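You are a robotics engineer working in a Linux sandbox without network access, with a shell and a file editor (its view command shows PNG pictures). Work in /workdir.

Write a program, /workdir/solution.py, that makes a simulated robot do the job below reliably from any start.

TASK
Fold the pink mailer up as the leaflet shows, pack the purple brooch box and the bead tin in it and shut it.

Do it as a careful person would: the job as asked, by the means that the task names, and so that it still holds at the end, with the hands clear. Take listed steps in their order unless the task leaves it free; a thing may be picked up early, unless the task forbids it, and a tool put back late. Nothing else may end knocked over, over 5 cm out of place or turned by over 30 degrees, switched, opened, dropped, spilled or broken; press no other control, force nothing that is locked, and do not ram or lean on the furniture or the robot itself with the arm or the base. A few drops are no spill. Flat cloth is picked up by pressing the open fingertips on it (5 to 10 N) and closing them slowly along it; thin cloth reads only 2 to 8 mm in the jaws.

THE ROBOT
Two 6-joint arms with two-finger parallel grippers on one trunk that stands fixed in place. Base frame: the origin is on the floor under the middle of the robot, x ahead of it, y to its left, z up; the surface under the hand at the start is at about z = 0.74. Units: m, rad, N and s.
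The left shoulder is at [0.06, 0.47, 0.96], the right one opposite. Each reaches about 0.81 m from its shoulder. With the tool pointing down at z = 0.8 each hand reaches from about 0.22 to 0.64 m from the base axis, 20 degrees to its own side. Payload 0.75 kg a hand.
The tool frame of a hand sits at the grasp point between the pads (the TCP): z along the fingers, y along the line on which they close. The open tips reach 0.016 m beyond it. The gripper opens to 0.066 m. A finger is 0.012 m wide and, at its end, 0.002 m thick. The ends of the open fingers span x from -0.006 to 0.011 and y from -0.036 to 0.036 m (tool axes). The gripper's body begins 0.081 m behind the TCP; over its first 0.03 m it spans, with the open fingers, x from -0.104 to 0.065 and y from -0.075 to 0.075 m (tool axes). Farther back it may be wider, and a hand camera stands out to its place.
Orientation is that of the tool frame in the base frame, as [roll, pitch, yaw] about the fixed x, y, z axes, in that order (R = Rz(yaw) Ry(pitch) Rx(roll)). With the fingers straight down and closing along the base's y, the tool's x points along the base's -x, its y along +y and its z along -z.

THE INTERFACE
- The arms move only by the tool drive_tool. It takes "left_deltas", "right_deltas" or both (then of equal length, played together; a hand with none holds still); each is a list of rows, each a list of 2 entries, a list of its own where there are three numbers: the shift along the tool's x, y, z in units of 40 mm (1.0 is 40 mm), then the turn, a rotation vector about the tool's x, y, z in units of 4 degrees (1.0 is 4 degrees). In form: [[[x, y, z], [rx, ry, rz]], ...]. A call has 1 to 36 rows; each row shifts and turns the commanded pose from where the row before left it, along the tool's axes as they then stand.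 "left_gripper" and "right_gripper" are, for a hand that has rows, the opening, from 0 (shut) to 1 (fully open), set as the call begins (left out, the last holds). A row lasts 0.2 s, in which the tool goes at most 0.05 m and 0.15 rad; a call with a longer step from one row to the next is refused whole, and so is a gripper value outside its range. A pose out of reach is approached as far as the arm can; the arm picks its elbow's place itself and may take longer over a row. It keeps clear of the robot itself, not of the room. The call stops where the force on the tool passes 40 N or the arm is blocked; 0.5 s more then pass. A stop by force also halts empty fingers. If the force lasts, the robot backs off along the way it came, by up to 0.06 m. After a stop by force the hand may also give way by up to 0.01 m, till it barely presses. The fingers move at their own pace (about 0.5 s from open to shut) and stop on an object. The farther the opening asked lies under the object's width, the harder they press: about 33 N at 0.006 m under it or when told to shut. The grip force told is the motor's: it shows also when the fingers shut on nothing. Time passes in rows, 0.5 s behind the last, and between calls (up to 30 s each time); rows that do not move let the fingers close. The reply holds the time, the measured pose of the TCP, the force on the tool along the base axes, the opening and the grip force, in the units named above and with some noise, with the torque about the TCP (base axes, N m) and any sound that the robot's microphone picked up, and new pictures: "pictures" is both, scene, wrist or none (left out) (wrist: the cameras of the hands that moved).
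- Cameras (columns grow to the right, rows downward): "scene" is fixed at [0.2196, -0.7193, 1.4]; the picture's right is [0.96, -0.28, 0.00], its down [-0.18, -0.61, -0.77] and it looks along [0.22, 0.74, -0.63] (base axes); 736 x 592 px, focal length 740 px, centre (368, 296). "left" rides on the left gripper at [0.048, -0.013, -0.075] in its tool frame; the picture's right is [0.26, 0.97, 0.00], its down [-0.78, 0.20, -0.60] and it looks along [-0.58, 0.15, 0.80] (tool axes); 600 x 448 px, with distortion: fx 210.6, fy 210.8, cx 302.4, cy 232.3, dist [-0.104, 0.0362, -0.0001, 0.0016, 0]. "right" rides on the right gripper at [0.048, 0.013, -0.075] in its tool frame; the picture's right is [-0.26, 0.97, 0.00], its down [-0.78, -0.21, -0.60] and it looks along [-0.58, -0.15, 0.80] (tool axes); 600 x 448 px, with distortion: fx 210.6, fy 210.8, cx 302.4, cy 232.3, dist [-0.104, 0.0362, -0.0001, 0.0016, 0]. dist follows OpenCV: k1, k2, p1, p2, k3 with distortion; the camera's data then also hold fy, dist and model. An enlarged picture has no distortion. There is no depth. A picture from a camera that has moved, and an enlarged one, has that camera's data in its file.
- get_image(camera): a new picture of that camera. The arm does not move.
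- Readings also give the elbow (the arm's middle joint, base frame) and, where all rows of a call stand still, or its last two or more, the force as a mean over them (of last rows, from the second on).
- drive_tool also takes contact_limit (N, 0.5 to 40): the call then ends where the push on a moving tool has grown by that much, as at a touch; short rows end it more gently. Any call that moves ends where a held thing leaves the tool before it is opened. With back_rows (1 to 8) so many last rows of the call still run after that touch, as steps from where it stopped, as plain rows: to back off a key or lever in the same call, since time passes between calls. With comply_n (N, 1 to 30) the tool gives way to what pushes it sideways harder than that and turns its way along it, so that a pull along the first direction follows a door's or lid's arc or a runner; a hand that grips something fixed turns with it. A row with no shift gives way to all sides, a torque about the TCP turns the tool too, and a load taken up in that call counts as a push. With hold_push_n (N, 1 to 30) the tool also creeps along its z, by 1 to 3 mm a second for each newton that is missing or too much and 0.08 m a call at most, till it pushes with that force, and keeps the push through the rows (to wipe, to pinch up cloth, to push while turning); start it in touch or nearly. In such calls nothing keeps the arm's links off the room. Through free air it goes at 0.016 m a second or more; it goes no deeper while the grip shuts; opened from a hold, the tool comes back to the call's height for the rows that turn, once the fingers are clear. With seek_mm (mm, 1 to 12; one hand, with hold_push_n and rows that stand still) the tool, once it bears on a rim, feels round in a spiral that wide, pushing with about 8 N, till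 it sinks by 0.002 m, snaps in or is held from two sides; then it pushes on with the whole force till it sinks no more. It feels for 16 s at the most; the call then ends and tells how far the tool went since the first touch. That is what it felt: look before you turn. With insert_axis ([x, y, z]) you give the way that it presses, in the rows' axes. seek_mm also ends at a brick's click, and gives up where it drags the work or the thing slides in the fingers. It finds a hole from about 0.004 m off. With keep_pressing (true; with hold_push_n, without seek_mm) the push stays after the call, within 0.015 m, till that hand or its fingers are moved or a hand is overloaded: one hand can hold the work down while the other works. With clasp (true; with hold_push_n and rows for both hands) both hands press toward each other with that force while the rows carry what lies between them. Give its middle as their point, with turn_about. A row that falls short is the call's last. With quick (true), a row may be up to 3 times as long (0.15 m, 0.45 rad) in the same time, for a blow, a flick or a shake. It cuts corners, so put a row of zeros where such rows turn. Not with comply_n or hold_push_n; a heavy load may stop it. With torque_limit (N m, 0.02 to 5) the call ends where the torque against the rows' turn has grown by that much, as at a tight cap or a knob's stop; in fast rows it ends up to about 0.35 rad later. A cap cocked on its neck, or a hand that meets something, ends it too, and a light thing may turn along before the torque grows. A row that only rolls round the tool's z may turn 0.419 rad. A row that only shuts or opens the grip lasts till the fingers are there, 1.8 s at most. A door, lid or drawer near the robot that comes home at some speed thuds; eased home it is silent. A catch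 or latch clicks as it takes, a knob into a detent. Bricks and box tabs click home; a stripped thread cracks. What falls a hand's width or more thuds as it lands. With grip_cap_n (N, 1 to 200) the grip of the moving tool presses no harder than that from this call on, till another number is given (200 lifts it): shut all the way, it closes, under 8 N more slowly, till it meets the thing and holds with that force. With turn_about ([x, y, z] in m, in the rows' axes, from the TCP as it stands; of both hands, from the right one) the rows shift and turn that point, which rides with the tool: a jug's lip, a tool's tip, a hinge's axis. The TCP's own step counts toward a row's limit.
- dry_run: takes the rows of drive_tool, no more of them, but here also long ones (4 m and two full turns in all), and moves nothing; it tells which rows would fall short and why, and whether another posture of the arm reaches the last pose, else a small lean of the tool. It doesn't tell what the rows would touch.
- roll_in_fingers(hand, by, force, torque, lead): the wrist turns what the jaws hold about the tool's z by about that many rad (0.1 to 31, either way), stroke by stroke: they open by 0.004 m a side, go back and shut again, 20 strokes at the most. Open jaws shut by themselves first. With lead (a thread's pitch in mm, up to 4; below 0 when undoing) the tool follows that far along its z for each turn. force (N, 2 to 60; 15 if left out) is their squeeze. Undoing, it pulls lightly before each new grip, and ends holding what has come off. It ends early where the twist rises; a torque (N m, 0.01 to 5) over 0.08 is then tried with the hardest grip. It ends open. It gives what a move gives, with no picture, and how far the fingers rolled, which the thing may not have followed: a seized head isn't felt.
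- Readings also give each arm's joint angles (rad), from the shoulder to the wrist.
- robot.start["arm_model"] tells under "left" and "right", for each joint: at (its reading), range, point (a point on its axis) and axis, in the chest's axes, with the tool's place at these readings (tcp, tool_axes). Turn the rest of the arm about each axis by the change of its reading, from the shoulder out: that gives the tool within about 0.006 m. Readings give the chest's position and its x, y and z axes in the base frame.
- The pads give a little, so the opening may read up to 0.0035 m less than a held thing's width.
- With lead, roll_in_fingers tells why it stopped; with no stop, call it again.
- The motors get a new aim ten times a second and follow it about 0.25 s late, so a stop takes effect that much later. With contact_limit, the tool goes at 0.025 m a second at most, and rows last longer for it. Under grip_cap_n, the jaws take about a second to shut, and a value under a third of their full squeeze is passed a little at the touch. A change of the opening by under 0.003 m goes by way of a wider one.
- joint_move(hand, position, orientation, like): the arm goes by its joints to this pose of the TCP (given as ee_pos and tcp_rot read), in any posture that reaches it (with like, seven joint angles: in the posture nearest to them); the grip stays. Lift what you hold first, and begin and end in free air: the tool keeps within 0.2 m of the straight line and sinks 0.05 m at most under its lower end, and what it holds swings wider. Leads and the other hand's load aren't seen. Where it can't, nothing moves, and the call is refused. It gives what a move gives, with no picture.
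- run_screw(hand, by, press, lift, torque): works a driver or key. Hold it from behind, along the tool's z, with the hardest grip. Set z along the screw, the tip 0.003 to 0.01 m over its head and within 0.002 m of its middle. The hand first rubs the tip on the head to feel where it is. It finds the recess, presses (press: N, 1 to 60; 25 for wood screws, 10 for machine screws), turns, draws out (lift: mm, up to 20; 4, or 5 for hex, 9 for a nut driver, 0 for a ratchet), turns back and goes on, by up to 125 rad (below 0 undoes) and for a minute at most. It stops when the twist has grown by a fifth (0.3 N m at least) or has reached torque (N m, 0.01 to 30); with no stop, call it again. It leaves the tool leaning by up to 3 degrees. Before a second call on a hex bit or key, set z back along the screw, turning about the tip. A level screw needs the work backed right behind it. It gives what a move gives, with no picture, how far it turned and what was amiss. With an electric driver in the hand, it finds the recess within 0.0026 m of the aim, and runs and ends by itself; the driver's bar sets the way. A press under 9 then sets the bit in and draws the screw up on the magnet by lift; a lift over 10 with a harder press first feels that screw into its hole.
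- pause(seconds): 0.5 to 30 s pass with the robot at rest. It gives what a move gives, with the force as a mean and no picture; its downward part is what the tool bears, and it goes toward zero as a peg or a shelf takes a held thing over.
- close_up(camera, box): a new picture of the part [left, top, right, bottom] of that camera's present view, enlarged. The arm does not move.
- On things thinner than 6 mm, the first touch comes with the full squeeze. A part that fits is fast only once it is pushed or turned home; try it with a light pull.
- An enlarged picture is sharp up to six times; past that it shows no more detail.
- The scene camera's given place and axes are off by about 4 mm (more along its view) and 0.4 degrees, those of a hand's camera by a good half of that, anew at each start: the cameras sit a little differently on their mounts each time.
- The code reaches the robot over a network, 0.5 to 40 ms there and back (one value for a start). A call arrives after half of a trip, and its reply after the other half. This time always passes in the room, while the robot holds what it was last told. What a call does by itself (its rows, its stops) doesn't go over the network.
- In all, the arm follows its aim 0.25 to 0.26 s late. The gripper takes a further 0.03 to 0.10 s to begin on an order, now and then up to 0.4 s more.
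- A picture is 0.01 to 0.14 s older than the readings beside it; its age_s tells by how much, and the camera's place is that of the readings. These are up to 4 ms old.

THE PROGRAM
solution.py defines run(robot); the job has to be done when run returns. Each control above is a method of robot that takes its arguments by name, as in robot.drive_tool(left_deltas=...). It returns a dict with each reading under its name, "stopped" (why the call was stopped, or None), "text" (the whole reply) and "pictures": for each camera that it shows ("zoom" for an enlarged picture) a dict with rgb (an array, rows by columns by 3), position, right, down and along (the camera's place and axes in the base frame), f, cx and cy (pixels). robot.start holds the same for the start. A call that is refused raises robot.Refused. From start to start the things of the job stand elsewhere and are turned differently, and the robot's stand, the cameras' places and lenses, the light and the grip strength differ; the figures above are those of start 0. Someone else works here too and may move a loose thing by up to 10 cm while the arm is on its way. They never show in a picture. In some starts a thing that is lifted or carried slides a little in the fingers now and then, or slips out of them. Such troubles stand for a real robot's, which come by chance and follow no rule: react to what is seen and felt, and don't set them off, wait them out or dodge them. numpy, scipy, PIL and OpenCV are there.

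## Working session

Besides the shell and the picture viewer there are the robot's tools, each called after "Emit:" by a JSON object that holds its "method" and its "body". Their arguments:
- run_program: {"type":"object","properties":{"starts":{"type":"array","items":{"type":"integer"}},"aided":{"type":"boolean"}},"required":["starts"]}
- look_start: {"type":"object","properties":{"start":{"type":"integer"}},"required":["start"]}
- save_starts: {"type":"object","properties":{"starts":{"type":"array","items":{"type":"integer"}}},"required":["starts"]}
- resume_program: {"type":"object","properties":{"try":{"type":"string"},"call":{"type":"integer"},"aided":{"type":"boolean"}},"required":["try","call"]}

Start 0 reads:
clock: 0.0
left_ee_pos: [0.4277, 0.2705, 0.9984]
left_tcp_rot: [3.136, -0.014, 3.138]
left_contact_force: [0.7, 0.1, 0.4]
left_torque: [-0.01, -0.02, 0.01]
left_width: 0.066
left_gripper_force: 0.0
left_joint angles: [0.496, 0.222, 0.0, 1.487, 0.002, 1.449, 0.492]
left_elbow: [0.1675, 0.4131, 1.2397]
right_ee_pos: [0.3422, -0.0843, 0.9996]
right_tcp_rot: [-3.127, -0.009, -3.138]
right_contact_force: [0.0, -0.9, 0.5]
right_torque: [-0.03, -0.01, 0.0]
right_width: 0.0658
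right_gripper_force: 0.0
right_joint angles: [0.939, 0.44, 0.0, 1.154, 0.0, 1.566, 0.935]
right_elbow: [0.1657, -0.3255, 1.205]
chest position: [0.0001, -0.0, 0.9601]
chest axes: [[1.0, -0.0004, 0.0], [0.0004, 1.0, 0.0], [0.0, 0.0, 1.0]]
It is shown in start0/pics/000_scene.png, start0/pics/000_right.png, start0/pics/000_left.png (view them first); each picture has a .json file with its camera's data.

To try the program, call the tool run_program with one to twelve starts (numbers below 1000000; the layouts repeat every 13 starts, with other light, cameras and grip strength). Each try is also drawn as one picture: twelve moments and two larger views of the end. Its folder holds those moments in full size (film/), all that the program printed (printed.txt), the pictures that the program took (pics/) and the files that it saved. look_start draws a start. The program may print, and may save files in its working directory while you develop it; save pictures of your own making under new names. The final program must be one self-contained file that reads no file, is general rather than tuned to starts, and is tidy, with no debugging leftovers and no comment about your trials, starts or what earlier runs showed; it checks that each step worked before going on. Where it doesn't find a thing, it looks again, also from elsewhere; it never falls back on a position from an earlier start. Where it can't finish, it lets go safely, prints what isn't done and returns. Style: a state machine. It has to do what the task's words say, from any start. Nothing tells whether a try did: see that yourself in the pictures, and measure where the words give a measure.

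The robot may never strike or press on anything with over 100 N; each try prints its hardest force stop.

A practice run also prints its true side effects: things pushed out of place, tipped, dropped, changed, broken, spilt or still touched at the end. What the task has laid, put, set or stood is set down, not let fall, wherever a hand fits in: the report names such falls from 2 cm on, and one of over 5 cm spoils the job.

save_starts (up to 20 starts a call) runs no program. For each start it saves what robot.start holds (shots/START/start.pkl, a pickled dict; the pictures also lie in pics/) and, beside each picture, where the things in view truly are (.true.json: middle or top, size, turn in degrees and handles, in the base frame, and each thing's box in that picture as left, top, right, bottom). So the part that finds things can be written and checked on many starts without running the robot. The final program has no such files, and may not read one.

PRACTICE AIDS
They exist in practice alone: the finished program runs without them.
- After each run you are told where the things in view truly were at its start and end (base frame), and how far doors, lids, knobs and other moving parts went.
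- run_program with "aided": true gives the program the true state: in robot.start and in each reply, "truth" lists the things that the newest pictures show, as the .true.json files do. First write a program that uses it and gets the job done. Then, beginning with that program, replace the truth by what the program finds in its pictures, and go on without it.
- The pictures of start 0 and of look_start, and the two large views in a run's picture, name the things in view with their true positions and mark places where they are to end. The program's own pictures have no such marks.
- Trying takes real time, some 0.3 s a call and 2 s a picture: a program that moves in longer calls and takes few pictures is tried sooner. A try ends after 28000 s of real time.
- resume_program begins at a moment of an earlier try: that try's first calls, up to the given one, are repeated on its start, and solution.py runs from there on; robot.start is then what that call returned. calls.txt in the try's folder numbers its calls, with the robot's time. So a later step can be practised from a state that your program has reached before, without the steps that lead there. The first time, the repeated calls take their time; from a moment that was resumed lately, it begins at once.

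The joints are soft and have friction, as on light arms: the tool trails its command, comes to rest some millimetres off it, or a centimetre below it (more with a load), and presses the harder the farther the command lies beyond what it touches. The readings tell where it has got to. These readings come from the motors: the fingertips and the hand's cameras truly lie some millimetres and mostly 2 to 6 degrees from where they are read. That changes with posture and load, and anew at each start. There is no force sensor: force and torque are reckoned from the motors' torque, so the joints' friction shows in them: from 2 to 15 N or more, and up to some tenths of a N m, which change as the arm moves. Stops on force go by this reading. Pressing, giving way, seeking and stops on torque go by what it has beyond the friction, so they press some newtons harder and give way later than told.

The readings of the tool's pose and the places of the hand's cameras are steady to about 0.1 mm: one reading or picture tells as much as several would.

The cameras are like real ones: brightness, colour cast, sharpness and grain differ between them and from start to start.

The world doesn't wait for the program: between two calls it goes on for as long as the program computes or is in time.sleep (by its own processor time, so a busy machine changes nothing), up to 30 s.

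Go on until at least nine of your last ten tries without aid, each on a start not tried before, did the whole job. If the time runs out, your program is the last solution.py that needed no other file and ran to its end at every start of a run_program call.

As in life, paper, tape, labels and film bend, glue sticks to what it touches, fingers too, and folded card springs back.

```bash
cd /workdir; ls -laR . | head -50; cat start0/pics/*.json; nproc; free -g; python3 -c "import cv2, numpy, scipy; print(cv2.__version__, numpy.__version__, scipy.__version__)"
```

```text
.:
total 16
drwxr-xr-x  4 agent agent 4096 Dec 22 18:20 .
drwxr-xr-x 22 root  root  4096 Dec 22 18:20 ..
drwxr-xr-x  2 agent agent 4096 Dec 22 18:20 pics
drwxr-xr-x  3 agent agent 4096 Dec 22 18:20 start0

./pics:
total 8
drwxr-xr-x 2 agent agent 4096 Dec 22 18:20 .
drwxr-xr-x 4 agent agent 4096 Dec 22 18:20 ..

./start0:
total 12
drwxr-xr-x 3 agent agent 4096 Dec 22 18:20 .
drwxr-xr-x 4 agent agent 4096 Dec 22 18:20 ..
drwxr-xr-x 2 agent agent 4096 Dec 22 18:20 pics

./start0/pics:
total 1304
drwxr-xr-x 2 agent agent   4096 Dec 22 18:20 .
drwxr-xr-x 3 agent agent   4096 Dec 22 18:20 ..
-rw-r--r-- 1 agent agent    274 Jan  1  1970 000_left.json
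-rw-r--r-- 1 agent agent 353721 Jan  1  1970 000_left.png
-rw-r--r-- 1 agent agent    277 Jan  1  1970 000_right.json
-rw-r--r-- 1 agent agent 341414 Jan  1  1970 000_right.png
-rw-r--r-- 1 agent agent    196 Jan  1  1970 000_scene.json
-rw-r--r-- 1 agent agent 614075 Jan  1  1970 000_scene.png
{"position": [0.379, 0.2572, 1.0747], "right": [-0.2504, 0.9681, 0.0102], "down": [0.785, 0.1968, 0.5874], "along": [0.5667, 0.1551, -0.8092], "f": 210.6, "cx": 302.4, "cy": 232.3, "fy": 210.8, "dist": [-0.104, 0.0362, -0.0001, 0.0016, 0], "model": "radial", "age_s": 0.044}{"position": [0.2944, -0.0719, 1.0754], "right": [0.2535, 0.9672, -0.0148], "down": [0.7816, -0.1957, 0.5922], "along": [0.57, -0.1617, -0.8056], "f": 210.6, "cx": 302.4, "cy": 232.3, "fy": 210.8, "dist": [-0.104, 0.0362, -0.0001, 0.0016, 0], "model": "radial", "age_s": 0.028}{"position": [0.2196, -0.7193, 1.4], "right": [0.9604, -0.2785, 0.0], "down": [-0.1766, -0.6091, -0.7732], "along": [0.2153, 0.7426, -0.6342], "f": 739.6, "cx": 368.0, "cy": 296.0, "age_s": 0.048}2
               total        used        free      shared  buff/cache   available
Mem:               3           0           3           0           0           3
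Swap:              0           0           0
4.12.0 2.3.5 1.16.1
```

View /workdir/start0/pics/000_scene.png

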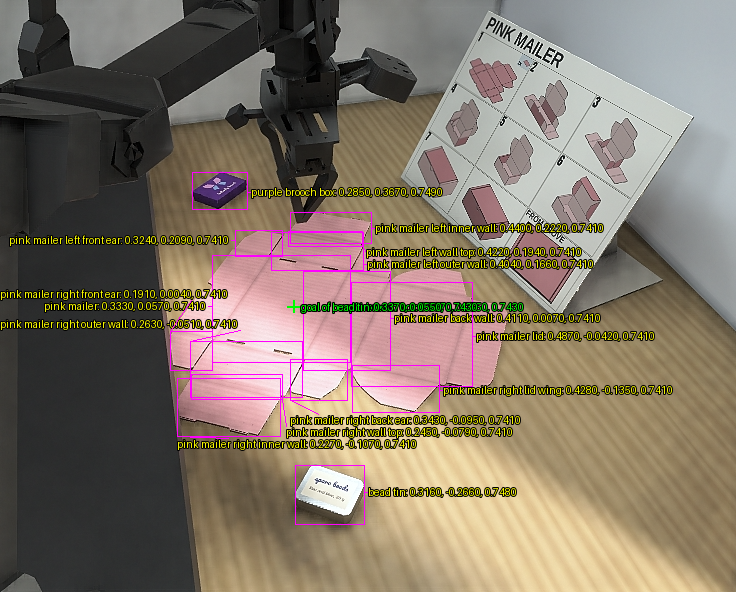

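View /workdir/start0/pics/000_right.png

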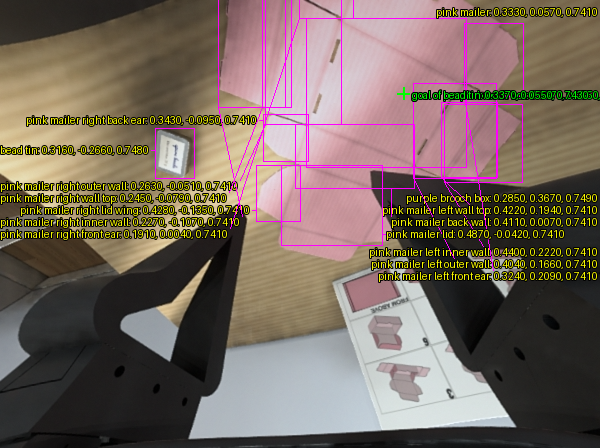

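View /workdir/start0/pics/000_left.png

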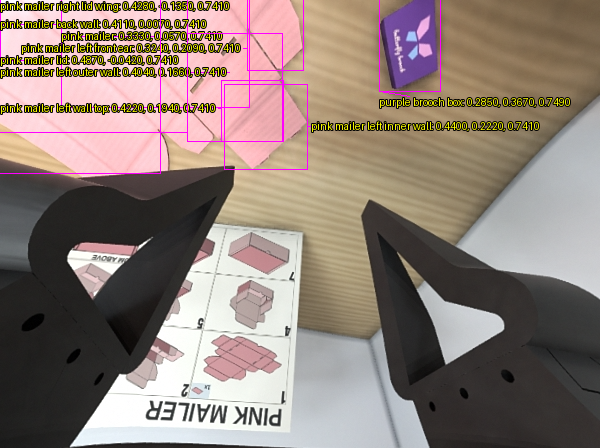

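Emit:
{"method": "save_starts", "body": {"starts": [0,1,2,3,4,5,6,7,8,9,10,11,12]}}

```text
shots/0: start.pkl, pics/000_scene.true.json, pics/000_right.true.json, pics/000_left.true.json
shots/1: start.pkl, pics/000_scene.true.json, pics/000_right.true.json, pics/000_left.true.json
shots/2: start.pkl, pics/000_scene.true.json, pics/000_right.true.json, pics/000_left.true.json
shots/3: start.pkl, pics/000_scene.true.json, pics/000_right.true.json, pics/000_left.true.json
shots/4: start.pkl, pics/000_scene.true.json, pics/000_right.true.json, pics/000_left.true.json
shots/5: start.pkl, pics/000_scene.true.json, pics/000_right.true.json, pics/000_left.true.json
shots/6: start.pkl, pics/000_scene.true.json, pics/000_right.true.json, pics/000_left.true.json
shots/7: start.pkl, pics/000_scene.true.json, pics/000_right.true.json, pics/000_left.true.json
shots/8: start.pkl, pics/000_scene.true.json, pics/000_right.true.json, pics/000_left.true.json
shots/9: start.pkl, pics/000_scene.true.json, pics/000_right.true.json, pics/000_left.true.json
shots/10: start.pkl, pics/000_scene.true.json, pics/000_right.true.json, pics/000_left.true.json
shots/11: start.pkl, pics/000_scene.true.json, pics/000_right.true.json, pics/000_left.true.json
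shots/12: start.pkl, pics/000_scene.true.json, pics/000_right.true.json, pics/000_left.true.json
```

```bash
cd /workdir; cat > solution.py <<'EOF'
def run(robot):
    for k,v in robot.start.items():
        if k!='pictures': print(k, v)
    r = robot.close_up(camera="scene", box=[400,0,700,320])
    r = robot.close_up(camera="scene", box=[450,20,580,140])
    r = robot.close_up(camera="scene", box=[510,50,630,170])
    r = robot.close_up(camera="scene", box=[570,80,690,200])
    r = robot.close_up(camera="scene", box=[420,70,540,190])
    r = robot.close_up(camera="scene", box=[460,110,580,230])
    r = robot.close_up(camera="scene", box=[530,140,650,260])
    r = robot.close_up(camera="scene", box=[395,120,515,240])
    r = robot.close_up(camera="scene", box=[440,160,560,280])
    r = robot.close_up(camera="scene", box=[485,195,605,315])
    r = robot.close_up(camera="scene", box=[160,180,520,460])
    print(r['text'])
    print(dir(robot))
EOF
```

```text
(no output)
```

Emit:
{"method": "run_program", "body": {"starts": [0], "aided": true}}

```text
start 0: the program ran to its end; ended at 0 s after 11 calls; force stops 0; side effects: none; picture: runs/002_start0/film.png
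truly, at the start (base frame, m): pink mailer middle [0.333, 0.057, 0.741], turned -123.0 degrees; purple brooch box middle [0.285, 0.367, 0.749], turned 43.0 degrees; pink mailer inside top [0.337, 0.055, 0.743], turned -123.0 degrees; bead tin middle [0.316, -0.266, 0.748], turned -38.0 degrees; pink mailer right back ear middle [0.343, -0.095, 0.741], turned to 0.0 degrees (shut 90.0, open 0.0); pink mailer left inner wall middle [0.44, 0.222, 0.741], turned to 0.0 degrees (shut 90.0, open 0.0); pink mailer left wall top middle [0.422, 0.194, 0.741], turned to 0.0 degrees (shut 90.0, open 0.0); pink mailer right outer wall middle [0.263, -0.051, 0.741], turned to 0.0 degrees (shut 90.0, open 0.0); pink mailer right wall top middle [0.245, -0.079, 0.741], turned to 0.0 degrees (shut 90.0, open 0.0); pink mailer left outer wall middle [0.404, 0.166, 0.741], turned to 0.0 degrees (shut 90.0, open 0.0); pink mailer right lid wing middle [0.428, -0.135, 0.741], turned to 0.0 degrees (shut 90.0, open 0.0); pink mailer back wall middle [0.411, 0.007, 0.741], turned to -0.0 degrees (shut 90.0, open 0.0); pink mailer right inner wall middle [0.227, -0.107, 0.741], turned to 0.0 degrees (shut 90.0, open 0.0); pink mailer left front ear middle [0.324, 0.209, 0.741], turned to -0.0 degrees (shut 90.0, open 0.0); pink mailer lid middle [0.487, -0.042, 0.741], turned to -0.0 degrees (shut 90.0, open 0.0); pink mailer right front ear middle [0.191, 0.004, 0.741], turned to -0.0 degrees (shut 90.0, open 0.0)
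truly, at the end (base frame, m): pink mailer middle [0.333, 0.057, 0.741], turned -123.0 degrees; purple brooch box middle [0.285, 0.367, 0.749], turned 43.0 degrees; pink mailer inside top [0.337, 0.055, 0.743], turned -123.0 degrees; bead tin middle [0.316, -0.266, 0.748], turned -38.0 degrees; pink mailer right back ear middle [0.343, -0.095, 0.741], turned to 0.0 degrees (shut 90.0, open 0.0); pink mailer left inner wall middle [0.44, 0.222, 0.741], turned to 0.0 degrees (shut 90.0, open 0.0); pink mailer left wall top middle [0.422, 0.194, 0.741], turned to 0.0 degrees (shut 90.0, open 0.0); pink mailer right outer wall middle [0.263, -0.051, 0.741], turned to 0.0 degrees (shut 90.0, open 0.0); pink mailer right wall top middle [0.245, -0.079, 0.741], turned to 0.0 degrees (shut 90.0, open 0.0); pink mailer left outer wall middle [0.404, 0.166, 0.741], turned to 0.0 degrees (shut 90.0, open 0.0); pink mailer right lid wing middle [0.428, -0.135, 0.741], turned to 0.0 degrees (shut 90.0, open 0.0); pink mailer back wall middle [0.411, 0.007, 0.741], turned to -0.0 degrees (shut 90.0, open 0.0); pink mailer right inner wall middle [0.227, -0.107, 0.741], turned to 0.0 degrees (shut 90.0, open 0.0); pink mailer left front ear middle [0.324, 0.209, 0.741], turned to -0.0 degrees (shut 90.0, open 0.0); pink mailer lid middle [0.487, -0.042, 0.741], turned to -0.0 degrees (shut 90.0, open 0.0); pink mailer right front ear middle [0.191, 0.004, 0.741], turned to -0.0 degrees (shut 90.0, open 0.0)
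truly, parts that move: pink mailer right back ear turns from 90 (shut) to 0 (open) degrees: 0 at the start, 0 to 0 on the way, 0 at the end; pink mailer left inner wall turns from 90 (shut) to 0 (open) degrees: 0 at the start, 0 to 0 on the way, 0 at the end; pink mailer left wall top turns from 90 (shut) to 0 (open) degrees: 0 at the start, 0 to 0 on the way, 0 at the end; pink mailer right outer wall turns from 90 (shut) to 0 (open) degrees: 0 at the start, 0 to 0 on the way, 0 at the end; pink mailer right wall top turns from 90 (shut) to 0 (open) degrees: 0 at the start, 0 to 0 on the way, 0 at the end; pink mailer left outer wall turns from 90 (shut) to 0 (open) degrees: 0 at the start, 0 to 0 on the way, 0 at the end; pink mailer right lid wing turns from 90 (shut) to 0 (open) degrees: 0 at the start, 0 to 0 on the way, 0 at the end; pink mailer back wall turns from 90 (shut) to 0 (open) degrees: -0 at the start, -0 to -0 on the way, -0 at the end
741], 'now': -0.0, 'shut_open': [90.0, 0.0]}, {'name': 'pink mailer lid', 'centre': [0.487, -0.042, 0.741], 'moves': 'turns', 'axis': [-0.54, -0.84, 0.0], 'pivot': [0.436, -0.009, 0.741], 'now': -0.0, 'shut_open': [90.0, 0.0]}, {'name': 'pink mailer right front ear', 'centre': [0.191, 0.004, 0.741], 'handles': [[0.182, -0.017, 0.741]], 'moves': 'turns', 'axis': [-0.84, 0.54, 0.0], 'pivot': [0.204, 0.028, 0.741], 'now': -0.0, 'shut_open': [90.0, 0.0]}]
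arm_model {'left': {'at': [0.49602, 0.22201, 0.00017, 1.4872, 0.00175, 1.4481, 0.49148], 'range': [[-3.05433, 3.05433], [-1.81514, 1.22173], [0.0, 0.0], [0.03491, 3.10669], [-3.05433, 3.05433], [-1.8326, 2.19911], [-3.05433, 3.05433]], 'point': [[0.06, 0.47, -0.0481], [0.06, 0.47, 0.0], [0.06, 0.47, 0.0], [0.1692, 0.4109, 0.2795], [0.3434, 0.3166, 0.2519], [0.4305, 0.2695, 0.2381], [0.429, 0.2701, 0.1334]], 'axis': [[0.0, 0.0, -1.0], [0.476, 0.8794, 0.0], [0.0, 0.0, 0.0], [0.476, 0.8794, 0.0], [-0.871, 0.4714, 0.1381], [0.4758, 0.8796, -0.0018], [0.0147, -0.0059, 0.9999]], 'slides': [False, False, False, False, False, False, False], 'tcp': [0.4276, 0.2707, 0.0384], 'tool_axes': [[-0.9999, 0.0036, 0.0139], [0.0036, 1.0, 0.0059], [-0.0139, 0.0059, -0.9999]]}, 'right': {'at': [0.93969, 0.4393, 0.0, 1.15436, -0.00017, 1.56504, 0.93462], 'range': [[-3.05433, 3.05433], [-1.81514, 1.22173], [0.0, 0.0], [0.03491, 3.10669], [-3.05433, 3.05433], [-1.8326, 2.19911], [-3.05433, 3.05433]], 'point': [[0.06, -0.47, -0.048], [0.06, -0.47, 0.0], [0.06, -0.47, 0.0], [0.1671, -0.3235, 0.2462], [0.2851, -0.1621, 0.2416], [0.344, -0.0813, 0.2393], [0.343, -0.0828, 0.1346]], 'axis': [[0.0, 0.0, 1.0], [-0.8074, 0.5901, 0.0], [0.0, 0.0, 0.0], [-0.8074, 0.5901, 0.0], [0.5899, 0.8071, -0.0229], [-0.8074, 0.5901, -0.0002], [-0.0099, -0.0139, -0.9999]], 'slides': [False, False, False, False, False, False, False], 'tcp': [0.3421, -0.0841, 0.0396], 'tool_axes': [[-1.0, -0.0041, 0.0092], [-0.0043, 0.9999, -0.0139], [-0.0091, -0.0139, -0.9999]]}}
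2.04 times; it has an f, cx and cy of its own
['Refused', '__class__', '__delattr__', '__dict__', '__dir__', '__doc__', '__eq__', '__firstlineno__', '__format__', '__ge__', '__getattr__', '__getattribute__', '__getstate__', '__gt__', '__hash__', '__init__', '__init_subclass__', '__le__', '__lt__', '__module__', '__ne__', '__new__', '__reduce__', '__reduce_ex__', '__repr__', '__setattr__', '__sizeof__', '__static_attributes__', '__str__', '__subclasshook__', '__weakref__', '_answer', '_n', 'start']
```

```bash
cd /workdir; ls -R runs shots/0 | head -80; cat runs/002_start0/printed.txt | cut -c1-6000; cat shots/0/pics/000_scene.true.json
```

```text
runs:
002_start0

runs/002_start0:
calls.txt
film
film.png
pics
printed.txt
solution.py

runs/002_start0/film:
00_0s.png
01_0s.png
02_0s.png
03_0s.png
04_0s.png
05_0s.png
06_0s.png
07_0s.png
08_0s.png
09_0s.png
10_0s.png
11_0s.png

runs/002_start0/pics:
000_left.json
000_left.png
000_right.json
000_right.png
000_scene.json
000_scene.png
001_zoom.json
001_zoom.png
002_zoom.json
002_zoom.png
003_zoom.json
003_zoom.png
004_zoom.json
004_zoom.png
005_zoom.json
005_zoom.png
006_zoom.json
006_zoom.png
007_zoom.json
007_zoom.png
008_zoom.json
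008_zoom.png
009_zoom.json
009_zoom.png
010_zoom.json
010_zoom.png
011_zoom.json
011_zoom.png

shots/0:
pics
start.pkl

shots/0/pics:
000_left.json
000_left.png
000_left.true.json
000_right.json
000_right.png
000_right.true.json
000_scene.json
000_scene.png
000_scene.true.json
stopped None
text clock: 0.0
left_ee_pos: [0.4277, 0.2705, 0.9984]
left_tcp_rot: [3.136, -0.014, 3.138]
left_contact_force: [0.7, 0.1, 0.4]
left_torque: [-0.01, -0.02, 0.01]
left_width: 0.066
left_gripper_force: 0.0
left_joint angles: [0.496, 0.222, 0.0, 1.487, 0.002, 1.449, 0.492]
left_elbow: [0.1675, 0.4131, 1.2397]
right_ee_pos: [0.3422, -0.0843, 0.9996]
right_tcp_rot: [-3.127, -0.009, -3.138]
right_contact_force: [0.0, -0.9, 0.5]
right_torque: [-0.03, -0.01, 0.0]
right_width: 0.0658
right_gripper_force: 0.0
right_joint angles: [0.939, 0.44, 0.0, 1.154, 0.0, 1.566, 0.935]
right_elbow: [0.1657, -0.3255, 1.205]
chest position: [0.0001, -0.0, 0.9601]
chest axes: [[1.0, -0.0004, 0.0], [0.0004, 1.0, 0.0], [0.0, 0.0, 1.0]]
clock 0.0
left_ee_pos [0.4277, 0.2705, 0.9984]
left_tcp_rot [3.136, -0.014, 3.138]
left_contact_force [0.7, 0.1, 0.4]
left_torque [-0.01, -0.02, 0.01]
left_width 0.066
left_gripper_force 0.0
left_joint angles [0.496, 0.222, 0.0, 1.487, 0.002, 1.449, 0.492]
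left_elbow [0.1675, 0.4131, 1.2397]
right_ee_pos [0.3422, -0.0843, 0.9996]
right_tcp_rot [-3.127, -0.009, -3.138]
right_contact_force [0.0, -0.9, 0.5]
right_torque [-0.03, -0.01, 0.0]
right_width 0.0658
right_gripper_force 0.0
right_joint angles [0.939, 0.44, 0.0, 1.154, 0.0, 1.566, 0.935]
right_elbow [0.1657, -0.3255, 1.205]
chest position [0.0001, -0.0, 0.9601]
chest axes [[1.0, -0.0004, 0.0], [0.0004, 1.0, 0.0], [0.0, 0.0, 1.0]]
truth [{'name': 'pink mailer', 'centre': [0.333, 0.057, 0.741], 'size': [0.196, 0.123, 0.003], 'yaw': -123.0, 'tilt': 0, 'foot_top_z': [0.74, 0.743]}, {'name': 'purple brooch box', 'centre': [0.285, 0.367, 0.749], 'size': [0.075, 0.054, 0.018], 'yaw': 43.0, 'tilt': 0, 'foot_top_z': [0.74, 0.758]}, {'name': 'pink mailer inside', 'top': [0.337, 0.055, 0.743], 'size': [0.152, 0.096], 'yaw': -123.0}, {'name': 'bead tin', 'centre': [0.316, -0.266, 0.748], 'size': [0.062, 0.046, 0.017], 'yaw': -38.0, 'tilt': 0, 'foot_top_z': [0.74, 0.757]}, {'name': 'pink mailer right back ear', 'centre': [0.343, -0.095, 0.741], 'handles': [[0.328, -0.111, 0.741]], 'moves': 'turns', 'axis': [-0.84, 0.54, 0.0], 'pivot': [0.36, -0.073, 0.741], 'now': 0.0, 'shut_open': [90.0, 0.0]}, {'name': 'pink mailer left inner wall', 'centre': [0.44, 0.222, 0.741], 'handles': [[0.452, 0.241, 0.741]], 'moves': 'turns', 'axis': [0.84, -0.54, 0.0], 'pivot': [0.424, 0.197, 0.741], 'now': 0.0, 'shut_open': [90.0, 0.0]}, {'name': 'pink mailer left wall top', 'centre': [0.422, 0.194, 0.741], 'moves': 'turns', 'axis': [0.84, -0.54, 0.0], 'pivot': [0.42, 0.191, 0.741], 'now': 0.0, 'shut_open': [90.0, 0.0]}, {'name': 'pink mailer right outer wall', 'centre': [0.263, -0.051, 0.741], 'moves': 'turns', 'axis': [-0.84, 0.54, 0.0], 'pivot': [0.28, -0.025, 0.741], 'now': 0.0, 'shut_open': [90.0,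 0.0]}, {'name': 'pink mailer right wall top', 'centre': [0.245, -0.079, 0.741], 'moves': 'turns', 'axis': [-0.84, 0.54, 0.0], 'pivot': [0.247, -0.076, 0.741], 'now': 0.0, 'shut_open': [90.0, 0.0]}, {'name': 'pink mailer left outer wall', 'centre': [0.404, 0.166, 0.741], 'moves': 'turns', 'axis': [0.84, -0.54, 0.0], 'pivot': [0.387, 0.14, 0.741], 'now': 0.0, 'shut_open': [90.0, 0.0]}, {'name': 'pink mailer right lid wing', 'centre': [0.428, -0.135, 0.741], 'handles': [[0.427, -0.16, 0.741]], 'moves': 'turns', 'axis': [-0.84, 0.54, 0.0], 'pivot': [0.438, -0.114, 0.741], 'now': 0.0, 'shut_open': [90.0, 0.0]}, {'name': 'pink mailer back wall', 'centre': [0.411, 0.007, 0.741], 'moves': 'turns', 'axis': [-0.54, -0.84, 0.0], 'pivot': [0.385, 0.024, 0.741], 'now': -0.0, 'shut_open': [90.0, 0.0]}, {'name': 'pink mailer right inner wall', 'centre': [0.227, -0.107, 0.741], 'handles': [[0.215, -0.126, 0.741]], 'moves': 'turns', 'axis': [-0.84, 0.54, 0.0], 'pivot': [0.243, -0.082, 0.741], 'now': 0.0, 'shut_open': [90.0, 0.0]}, {'name': 'pink mailer left front ear', 'centre': [0.324, 0.209, 0.741], 'handles': [[0.339, 0.226, 0.741]], 'moves': 'turns', 'axis': [0.84, -0.54, 0.0], 'pivot': [0.307, 0.187, 0.741], 'now': -0.0, 'shut_open': [90.0, 0.0]}, {'name': 'pink mailer lid', 'centre': [0.487, -0.042, 0.741], 'moves': 'turns', 'axis': [-0.54, -0.84, 0.0], 'pivot': [0.436, -0.009, 0.741], 'now': -0.0, 'shut_open': [90.0, 0.0]}, {'name': 'pink mailer right front ear', 'centre': [0.191, 0.004, 0.741], 'handles': [[0.182, -0.017, 0.741]], 'moves': 'turns', 'axis': [-0.84, 0.54, 0.0], 'pivot': [0.204, 0.028, 0.741], 'now': -0.0, 'shut_open': [90.0, 0.0]}]
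arm_model {'left': {'at': [0.49602, 0.22201, 0.00017, 1.4872, 0.00175, 1.4481, 0.49148], 'range': [[-3.05433, 3.05433], [-1.81514, 1.22173], [0.0, 0.0], [0.03491, 3.10669], [-3.05433, 3.05433], [-1.8326, 2.19911], [-3.05433, 3.05433]], 'point': [[0.06, 0.47, -0.0481], [0.06, 0.47, 0.0], [0.06, 0.47, 0.0], [0.1692, 0.4109, 0.2795], [0.3434, 0.3166, 0.2519], [0.4305, 0.2695, 0.2381], [0.429, 0.2701, 0.1334]], 'axis': [[0.0, 0.0, -1.0], [0.476, 0.8794, 0.0], [0.0, 0.0, 0.0], [0.476, 0.8794, 0.0], [-0.871, 0.4714, 0.1381], [0.4758, 0.8796, -0.0018], [0.0147, -0.0059, 0.9999]], 'slides': [False, False, False, False, False, False, False], 'tcp': [0.4276, 0.2707, 0.0384], 'tool_axes': [[-0.9999, 0.0036, 0.0139], [0.0036, 1.0, 0.0059], [-0.0139, 0.0059, -0.9999]]}, 'right': {'at': [0.93969, 0.4393, 0.0, 1.15436, -0.00017, 1.56504, 0.93462], 'range': [[-3.05433, 3.05433], [-1.81514, 1.22173], [0.0, 0.0], [0.03491, 3.10669], [-3.05433, 3.05433], [-1.8326, 2.19911], [-3.05433, 3.05433]], 'point': [[0.06, -0.47, -0.048], [0.06, -0.47, 0.0], [0.06, -0.47, 0.0], [0.1671, -0.3235, 0.2462], [0.2851, -0.1621, 0.2416], [0.344, -0.0813, 0.2393], [0.343, -0.0828, 0.1346]], 'axis': [[0.0, 0.0, 1.0], [-0.8074, 0.5901, 0.0], [0.0, 0.0, 0.0], [-0.8074, 0.5901, 0.0], [0.5899, 0.8071, -0.0229], [-0.8074, 0.5901, -0.0002], [-0.0099, -0.0139, -0.9999]], 'slides': [False, False, False, False, False, False, False], 'tcp': [0.3421, -0.0841, 0.0396], 'tool_axes': [[-1.0, -0.0041, 0.0092], [-0.0043, 0.9999, -0.0139], [-0.0091, -0.0139, -0.9999]]}}
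2.04 times; it has an f, cx and cy of its own
['Refused', '__class__', '__delattr__', '__dict__', '__dir__', '__doc__', '__eq__', '__firstlineno__', '__format__', '__ge__', '__getattr__', '__getattribute__', '__getstate__', '__gt__', '__hash__', '__init__', '__init_subclass__', '__le__', '__lt__', '__module__', '__ne__', '__new__', '__reduce__', '__reduce_ex__', '__repr__', '__setattr__', '__sizeof__', '__static_attributes__', '__str__', '__subclasshook__', '__weakref__', '_answer', '_n', 'start']
{"time_s": 0.0, "things": [{"name": "pink mailer", "centre": [0.333, 0.057, 0.741], "size": [0.196, 0.123, 0.003], "yaw": -123.0, "tilt": 0, "foot_top_z": [0.74, 0.743], "box": [212, 255, 350, 362]}, {"name": "purple brooch box", "centre": [0.285, 0.367, 0.749], "size": [0.075, 0.054, 0.018], "yaw": 43.0, "tilt": 0, "foot_top_z": [0.74, 0.758], "box": [192, 172, 247, 209]}, {"name": "pink mailer inside", "top": [0.337, 0.055, 0.743], "size": [0.152, 0.096], "yaw": -123.0}, {"name": "bead tin", "centre": [0.316, -0.266, 0.748], "size": [0.062, 0.046, 0.017], "yaw": -38.0, "tilt": 0, "foot_top_z": [0.74, 0.757], "box": [295, 465, 364, 524]}, {"name": "pink mailer right back ear", "centre": [0.343, -0.095, 0.741], "handles": [[0.328, -0.111, 0.741]], "moves": "turns", "axis": [-0.84, 0.54, 0.0], "pivot": [0.36, -0.073, 0.741], "now": 0.0, "shut_open": [90.0, 0.0], "box": [290, 359, 347, 400]}, {"name": "pink mailer left inner wall", "centre": [0.44, 0.222, 0.741], "handles": [[0.452, 0.241, 0.741]], "moves": "turns", "axis": [0.84, -0.54, 0.0], "pivot": [0.424, 0.197, 0.741], "now": 0.0, "shut_open": [90.0, 0.0], "box": [290, 212, 371, 243]}, {"name": "pink mailer left wall top", "centre": [0.422, 0.194, 0.741], "moves": "turns", "axis": [0.84, -0.54, 0.0], "pivot": [0.42, 0.191,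 0.741], "now": 0.0, "shut_open": [90.0, 0.0], "box": [288, 231, 362, 246]}, {"name": "pink mailer right outer wall", "centre": [0.263, -0.051, 0.741], "moves": "turns", "axis": [-0.84, 0.54, 0.0], "pivot": [0.28, -0.025, 0.741], "now": 0.0, "shut_open": [90.0, 0.0], "box": [190, 341, 302, 397]}, {"name": "pink mailer right wall top", "centre": [0.245, -0.079, 0.741], "moves": "turns", "axis": [-0.84, 0.54, 0.0], "pivot": [0.247, -0.076, 0.741], "now": 0.0, "shut_open": [90.0, 0.0], "box": [191, 374, 282, 399]}, {"name": "pink mailer left outer wall", "centre": [0.404, 0.166, 0.741], "moves": "turns", "axis": [0.84, -0.54, 0.0], "pivot": [0.387, 0.14, 0.741], "now": 0.0, "shut_open": [90.0, 0.0], "box": [271, 232, 363, 270]}, {"name": "pink mailer right lid wing", "centre": [0.428, -0.135, 0.741], "handles": [[0.427, -0.16, 0.741]], "moves": "turns", "axis": [-0.84, 0.54, 0.0], "pivot": [0.438, -0.114, 0.741], "now": 0.0, "shut_open": [90.0, 0.0], "box": [352, 365, 439, 412]}, {"name": "pink mailer back wall", "centre": [0.411, 0.007, 0.741], "moves": "turns", "axis": [-0.54, -0.84, 0.0], "pivot": [0.385, 0.024, 0.741], "now": -0.0, "shut_open": [90.0, 0.0], "box": [303, 271, 390, 370]}, {"name": "pink mailer right inner wall", "centre": [0.227, -0.107, 0.741], "handles": [[0.215, -0.126, 0.741]], "moves": "turns", "axis": [-0.84, 0.54, 0.0], "pivot": [0.243, -0.082, 0.741], "now": 0.0, "shut_open": [90.0, 0.0], "box": [177, 378, 280, 436]}, {"name": "pink mailer left front ear", "centre": [0.324, 0.209, 0.741], "handles": [[0.339, 0.226, 0.741]], "moves": "turns", "axis": [0.84, -0.54, 0.0], "pivot": [0.307, 0.187, 0.741], "now": -0.0, "shut_open": [90.0, 0.0], "box": [235, 230, 282, 256]}, {"name": "pink mailer lid", "centre": [0.487, -0.042, 0.741], "moves": "turns",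 "axis": [-0.54, -0.84, 0.0], "pivot": [0.436, -0.009, 0.741], "now": -0.0, "shut_open": [90.0, 0.0], "box": [351, 282, 472, 386]}, {"name": "pink mailer right front ear", "centre": [0.191, 0.004, 0.741], "handles": [[0.182, -0.017, 0.741]], "moves": "turns", "axis": [-0.84, 0.54, 0.0], "pivot": [0.204, 0.028, 0.741], "now": -0.0, "shut_open": [90.0, 0.0], "box": [170, 331, 212, 370]}]}
```

View /workdir/runs/002_start0/pics/001_zoom.png

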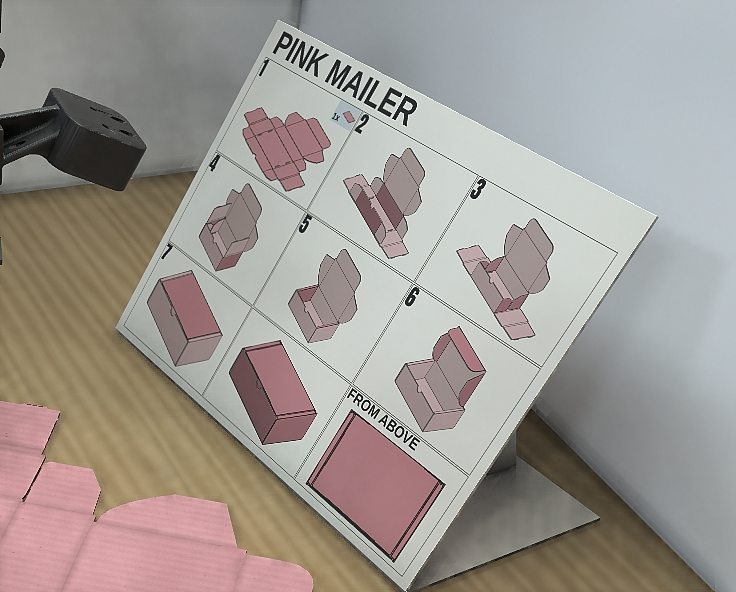

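View /workdir/runs/002_start0/pics/011_zoom.png

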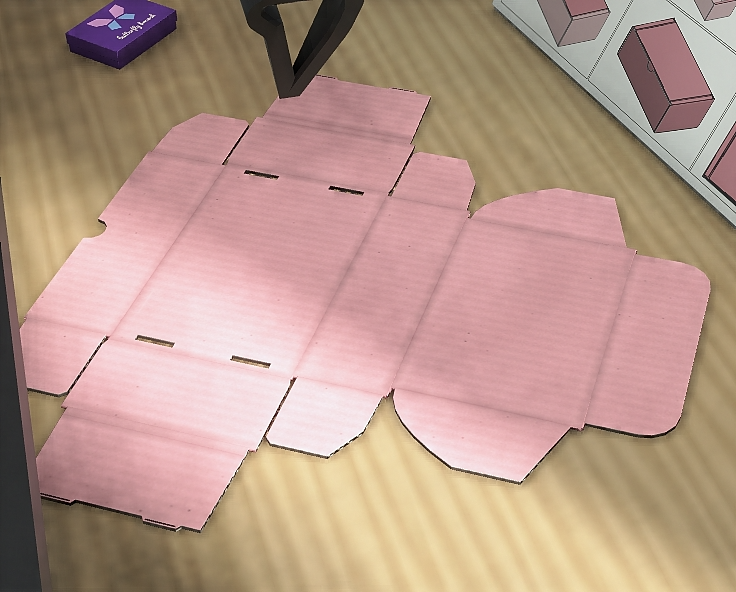

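```bash
cd /workdir; mkdir -p v; python3 -c "
from PIL import Image
ims=[Image.open(f'runs/002_start0/pics/{i:03d}_zoom.png') for i in range(2,11)]
print([i.size for i in ims])
W=500
M=Image.new('RGB',(W*3,W*3))
for k,im in enumerate(ims): M.paste(im.resize((W,W)),((k%3)*W,(k//3)*W))
M.save('v/leaf.png')
ims=[Image.open(f'shots/{i}/pics/000_scene.png') for i in range(1,13)]
M=Image.new('RGB',(490*4,394*3))
for k,im in enumerate(ims): M.paste(im.resize((490,394)),((k%4)*490,(k//4)*394))
M.save('v/starts.png')
"
```

```text
[(736, 592), (736, 592), (736, 592), (736, 592), (736, 592), (736, 592), (736, 592), (736, 592), (736, 592)]
```

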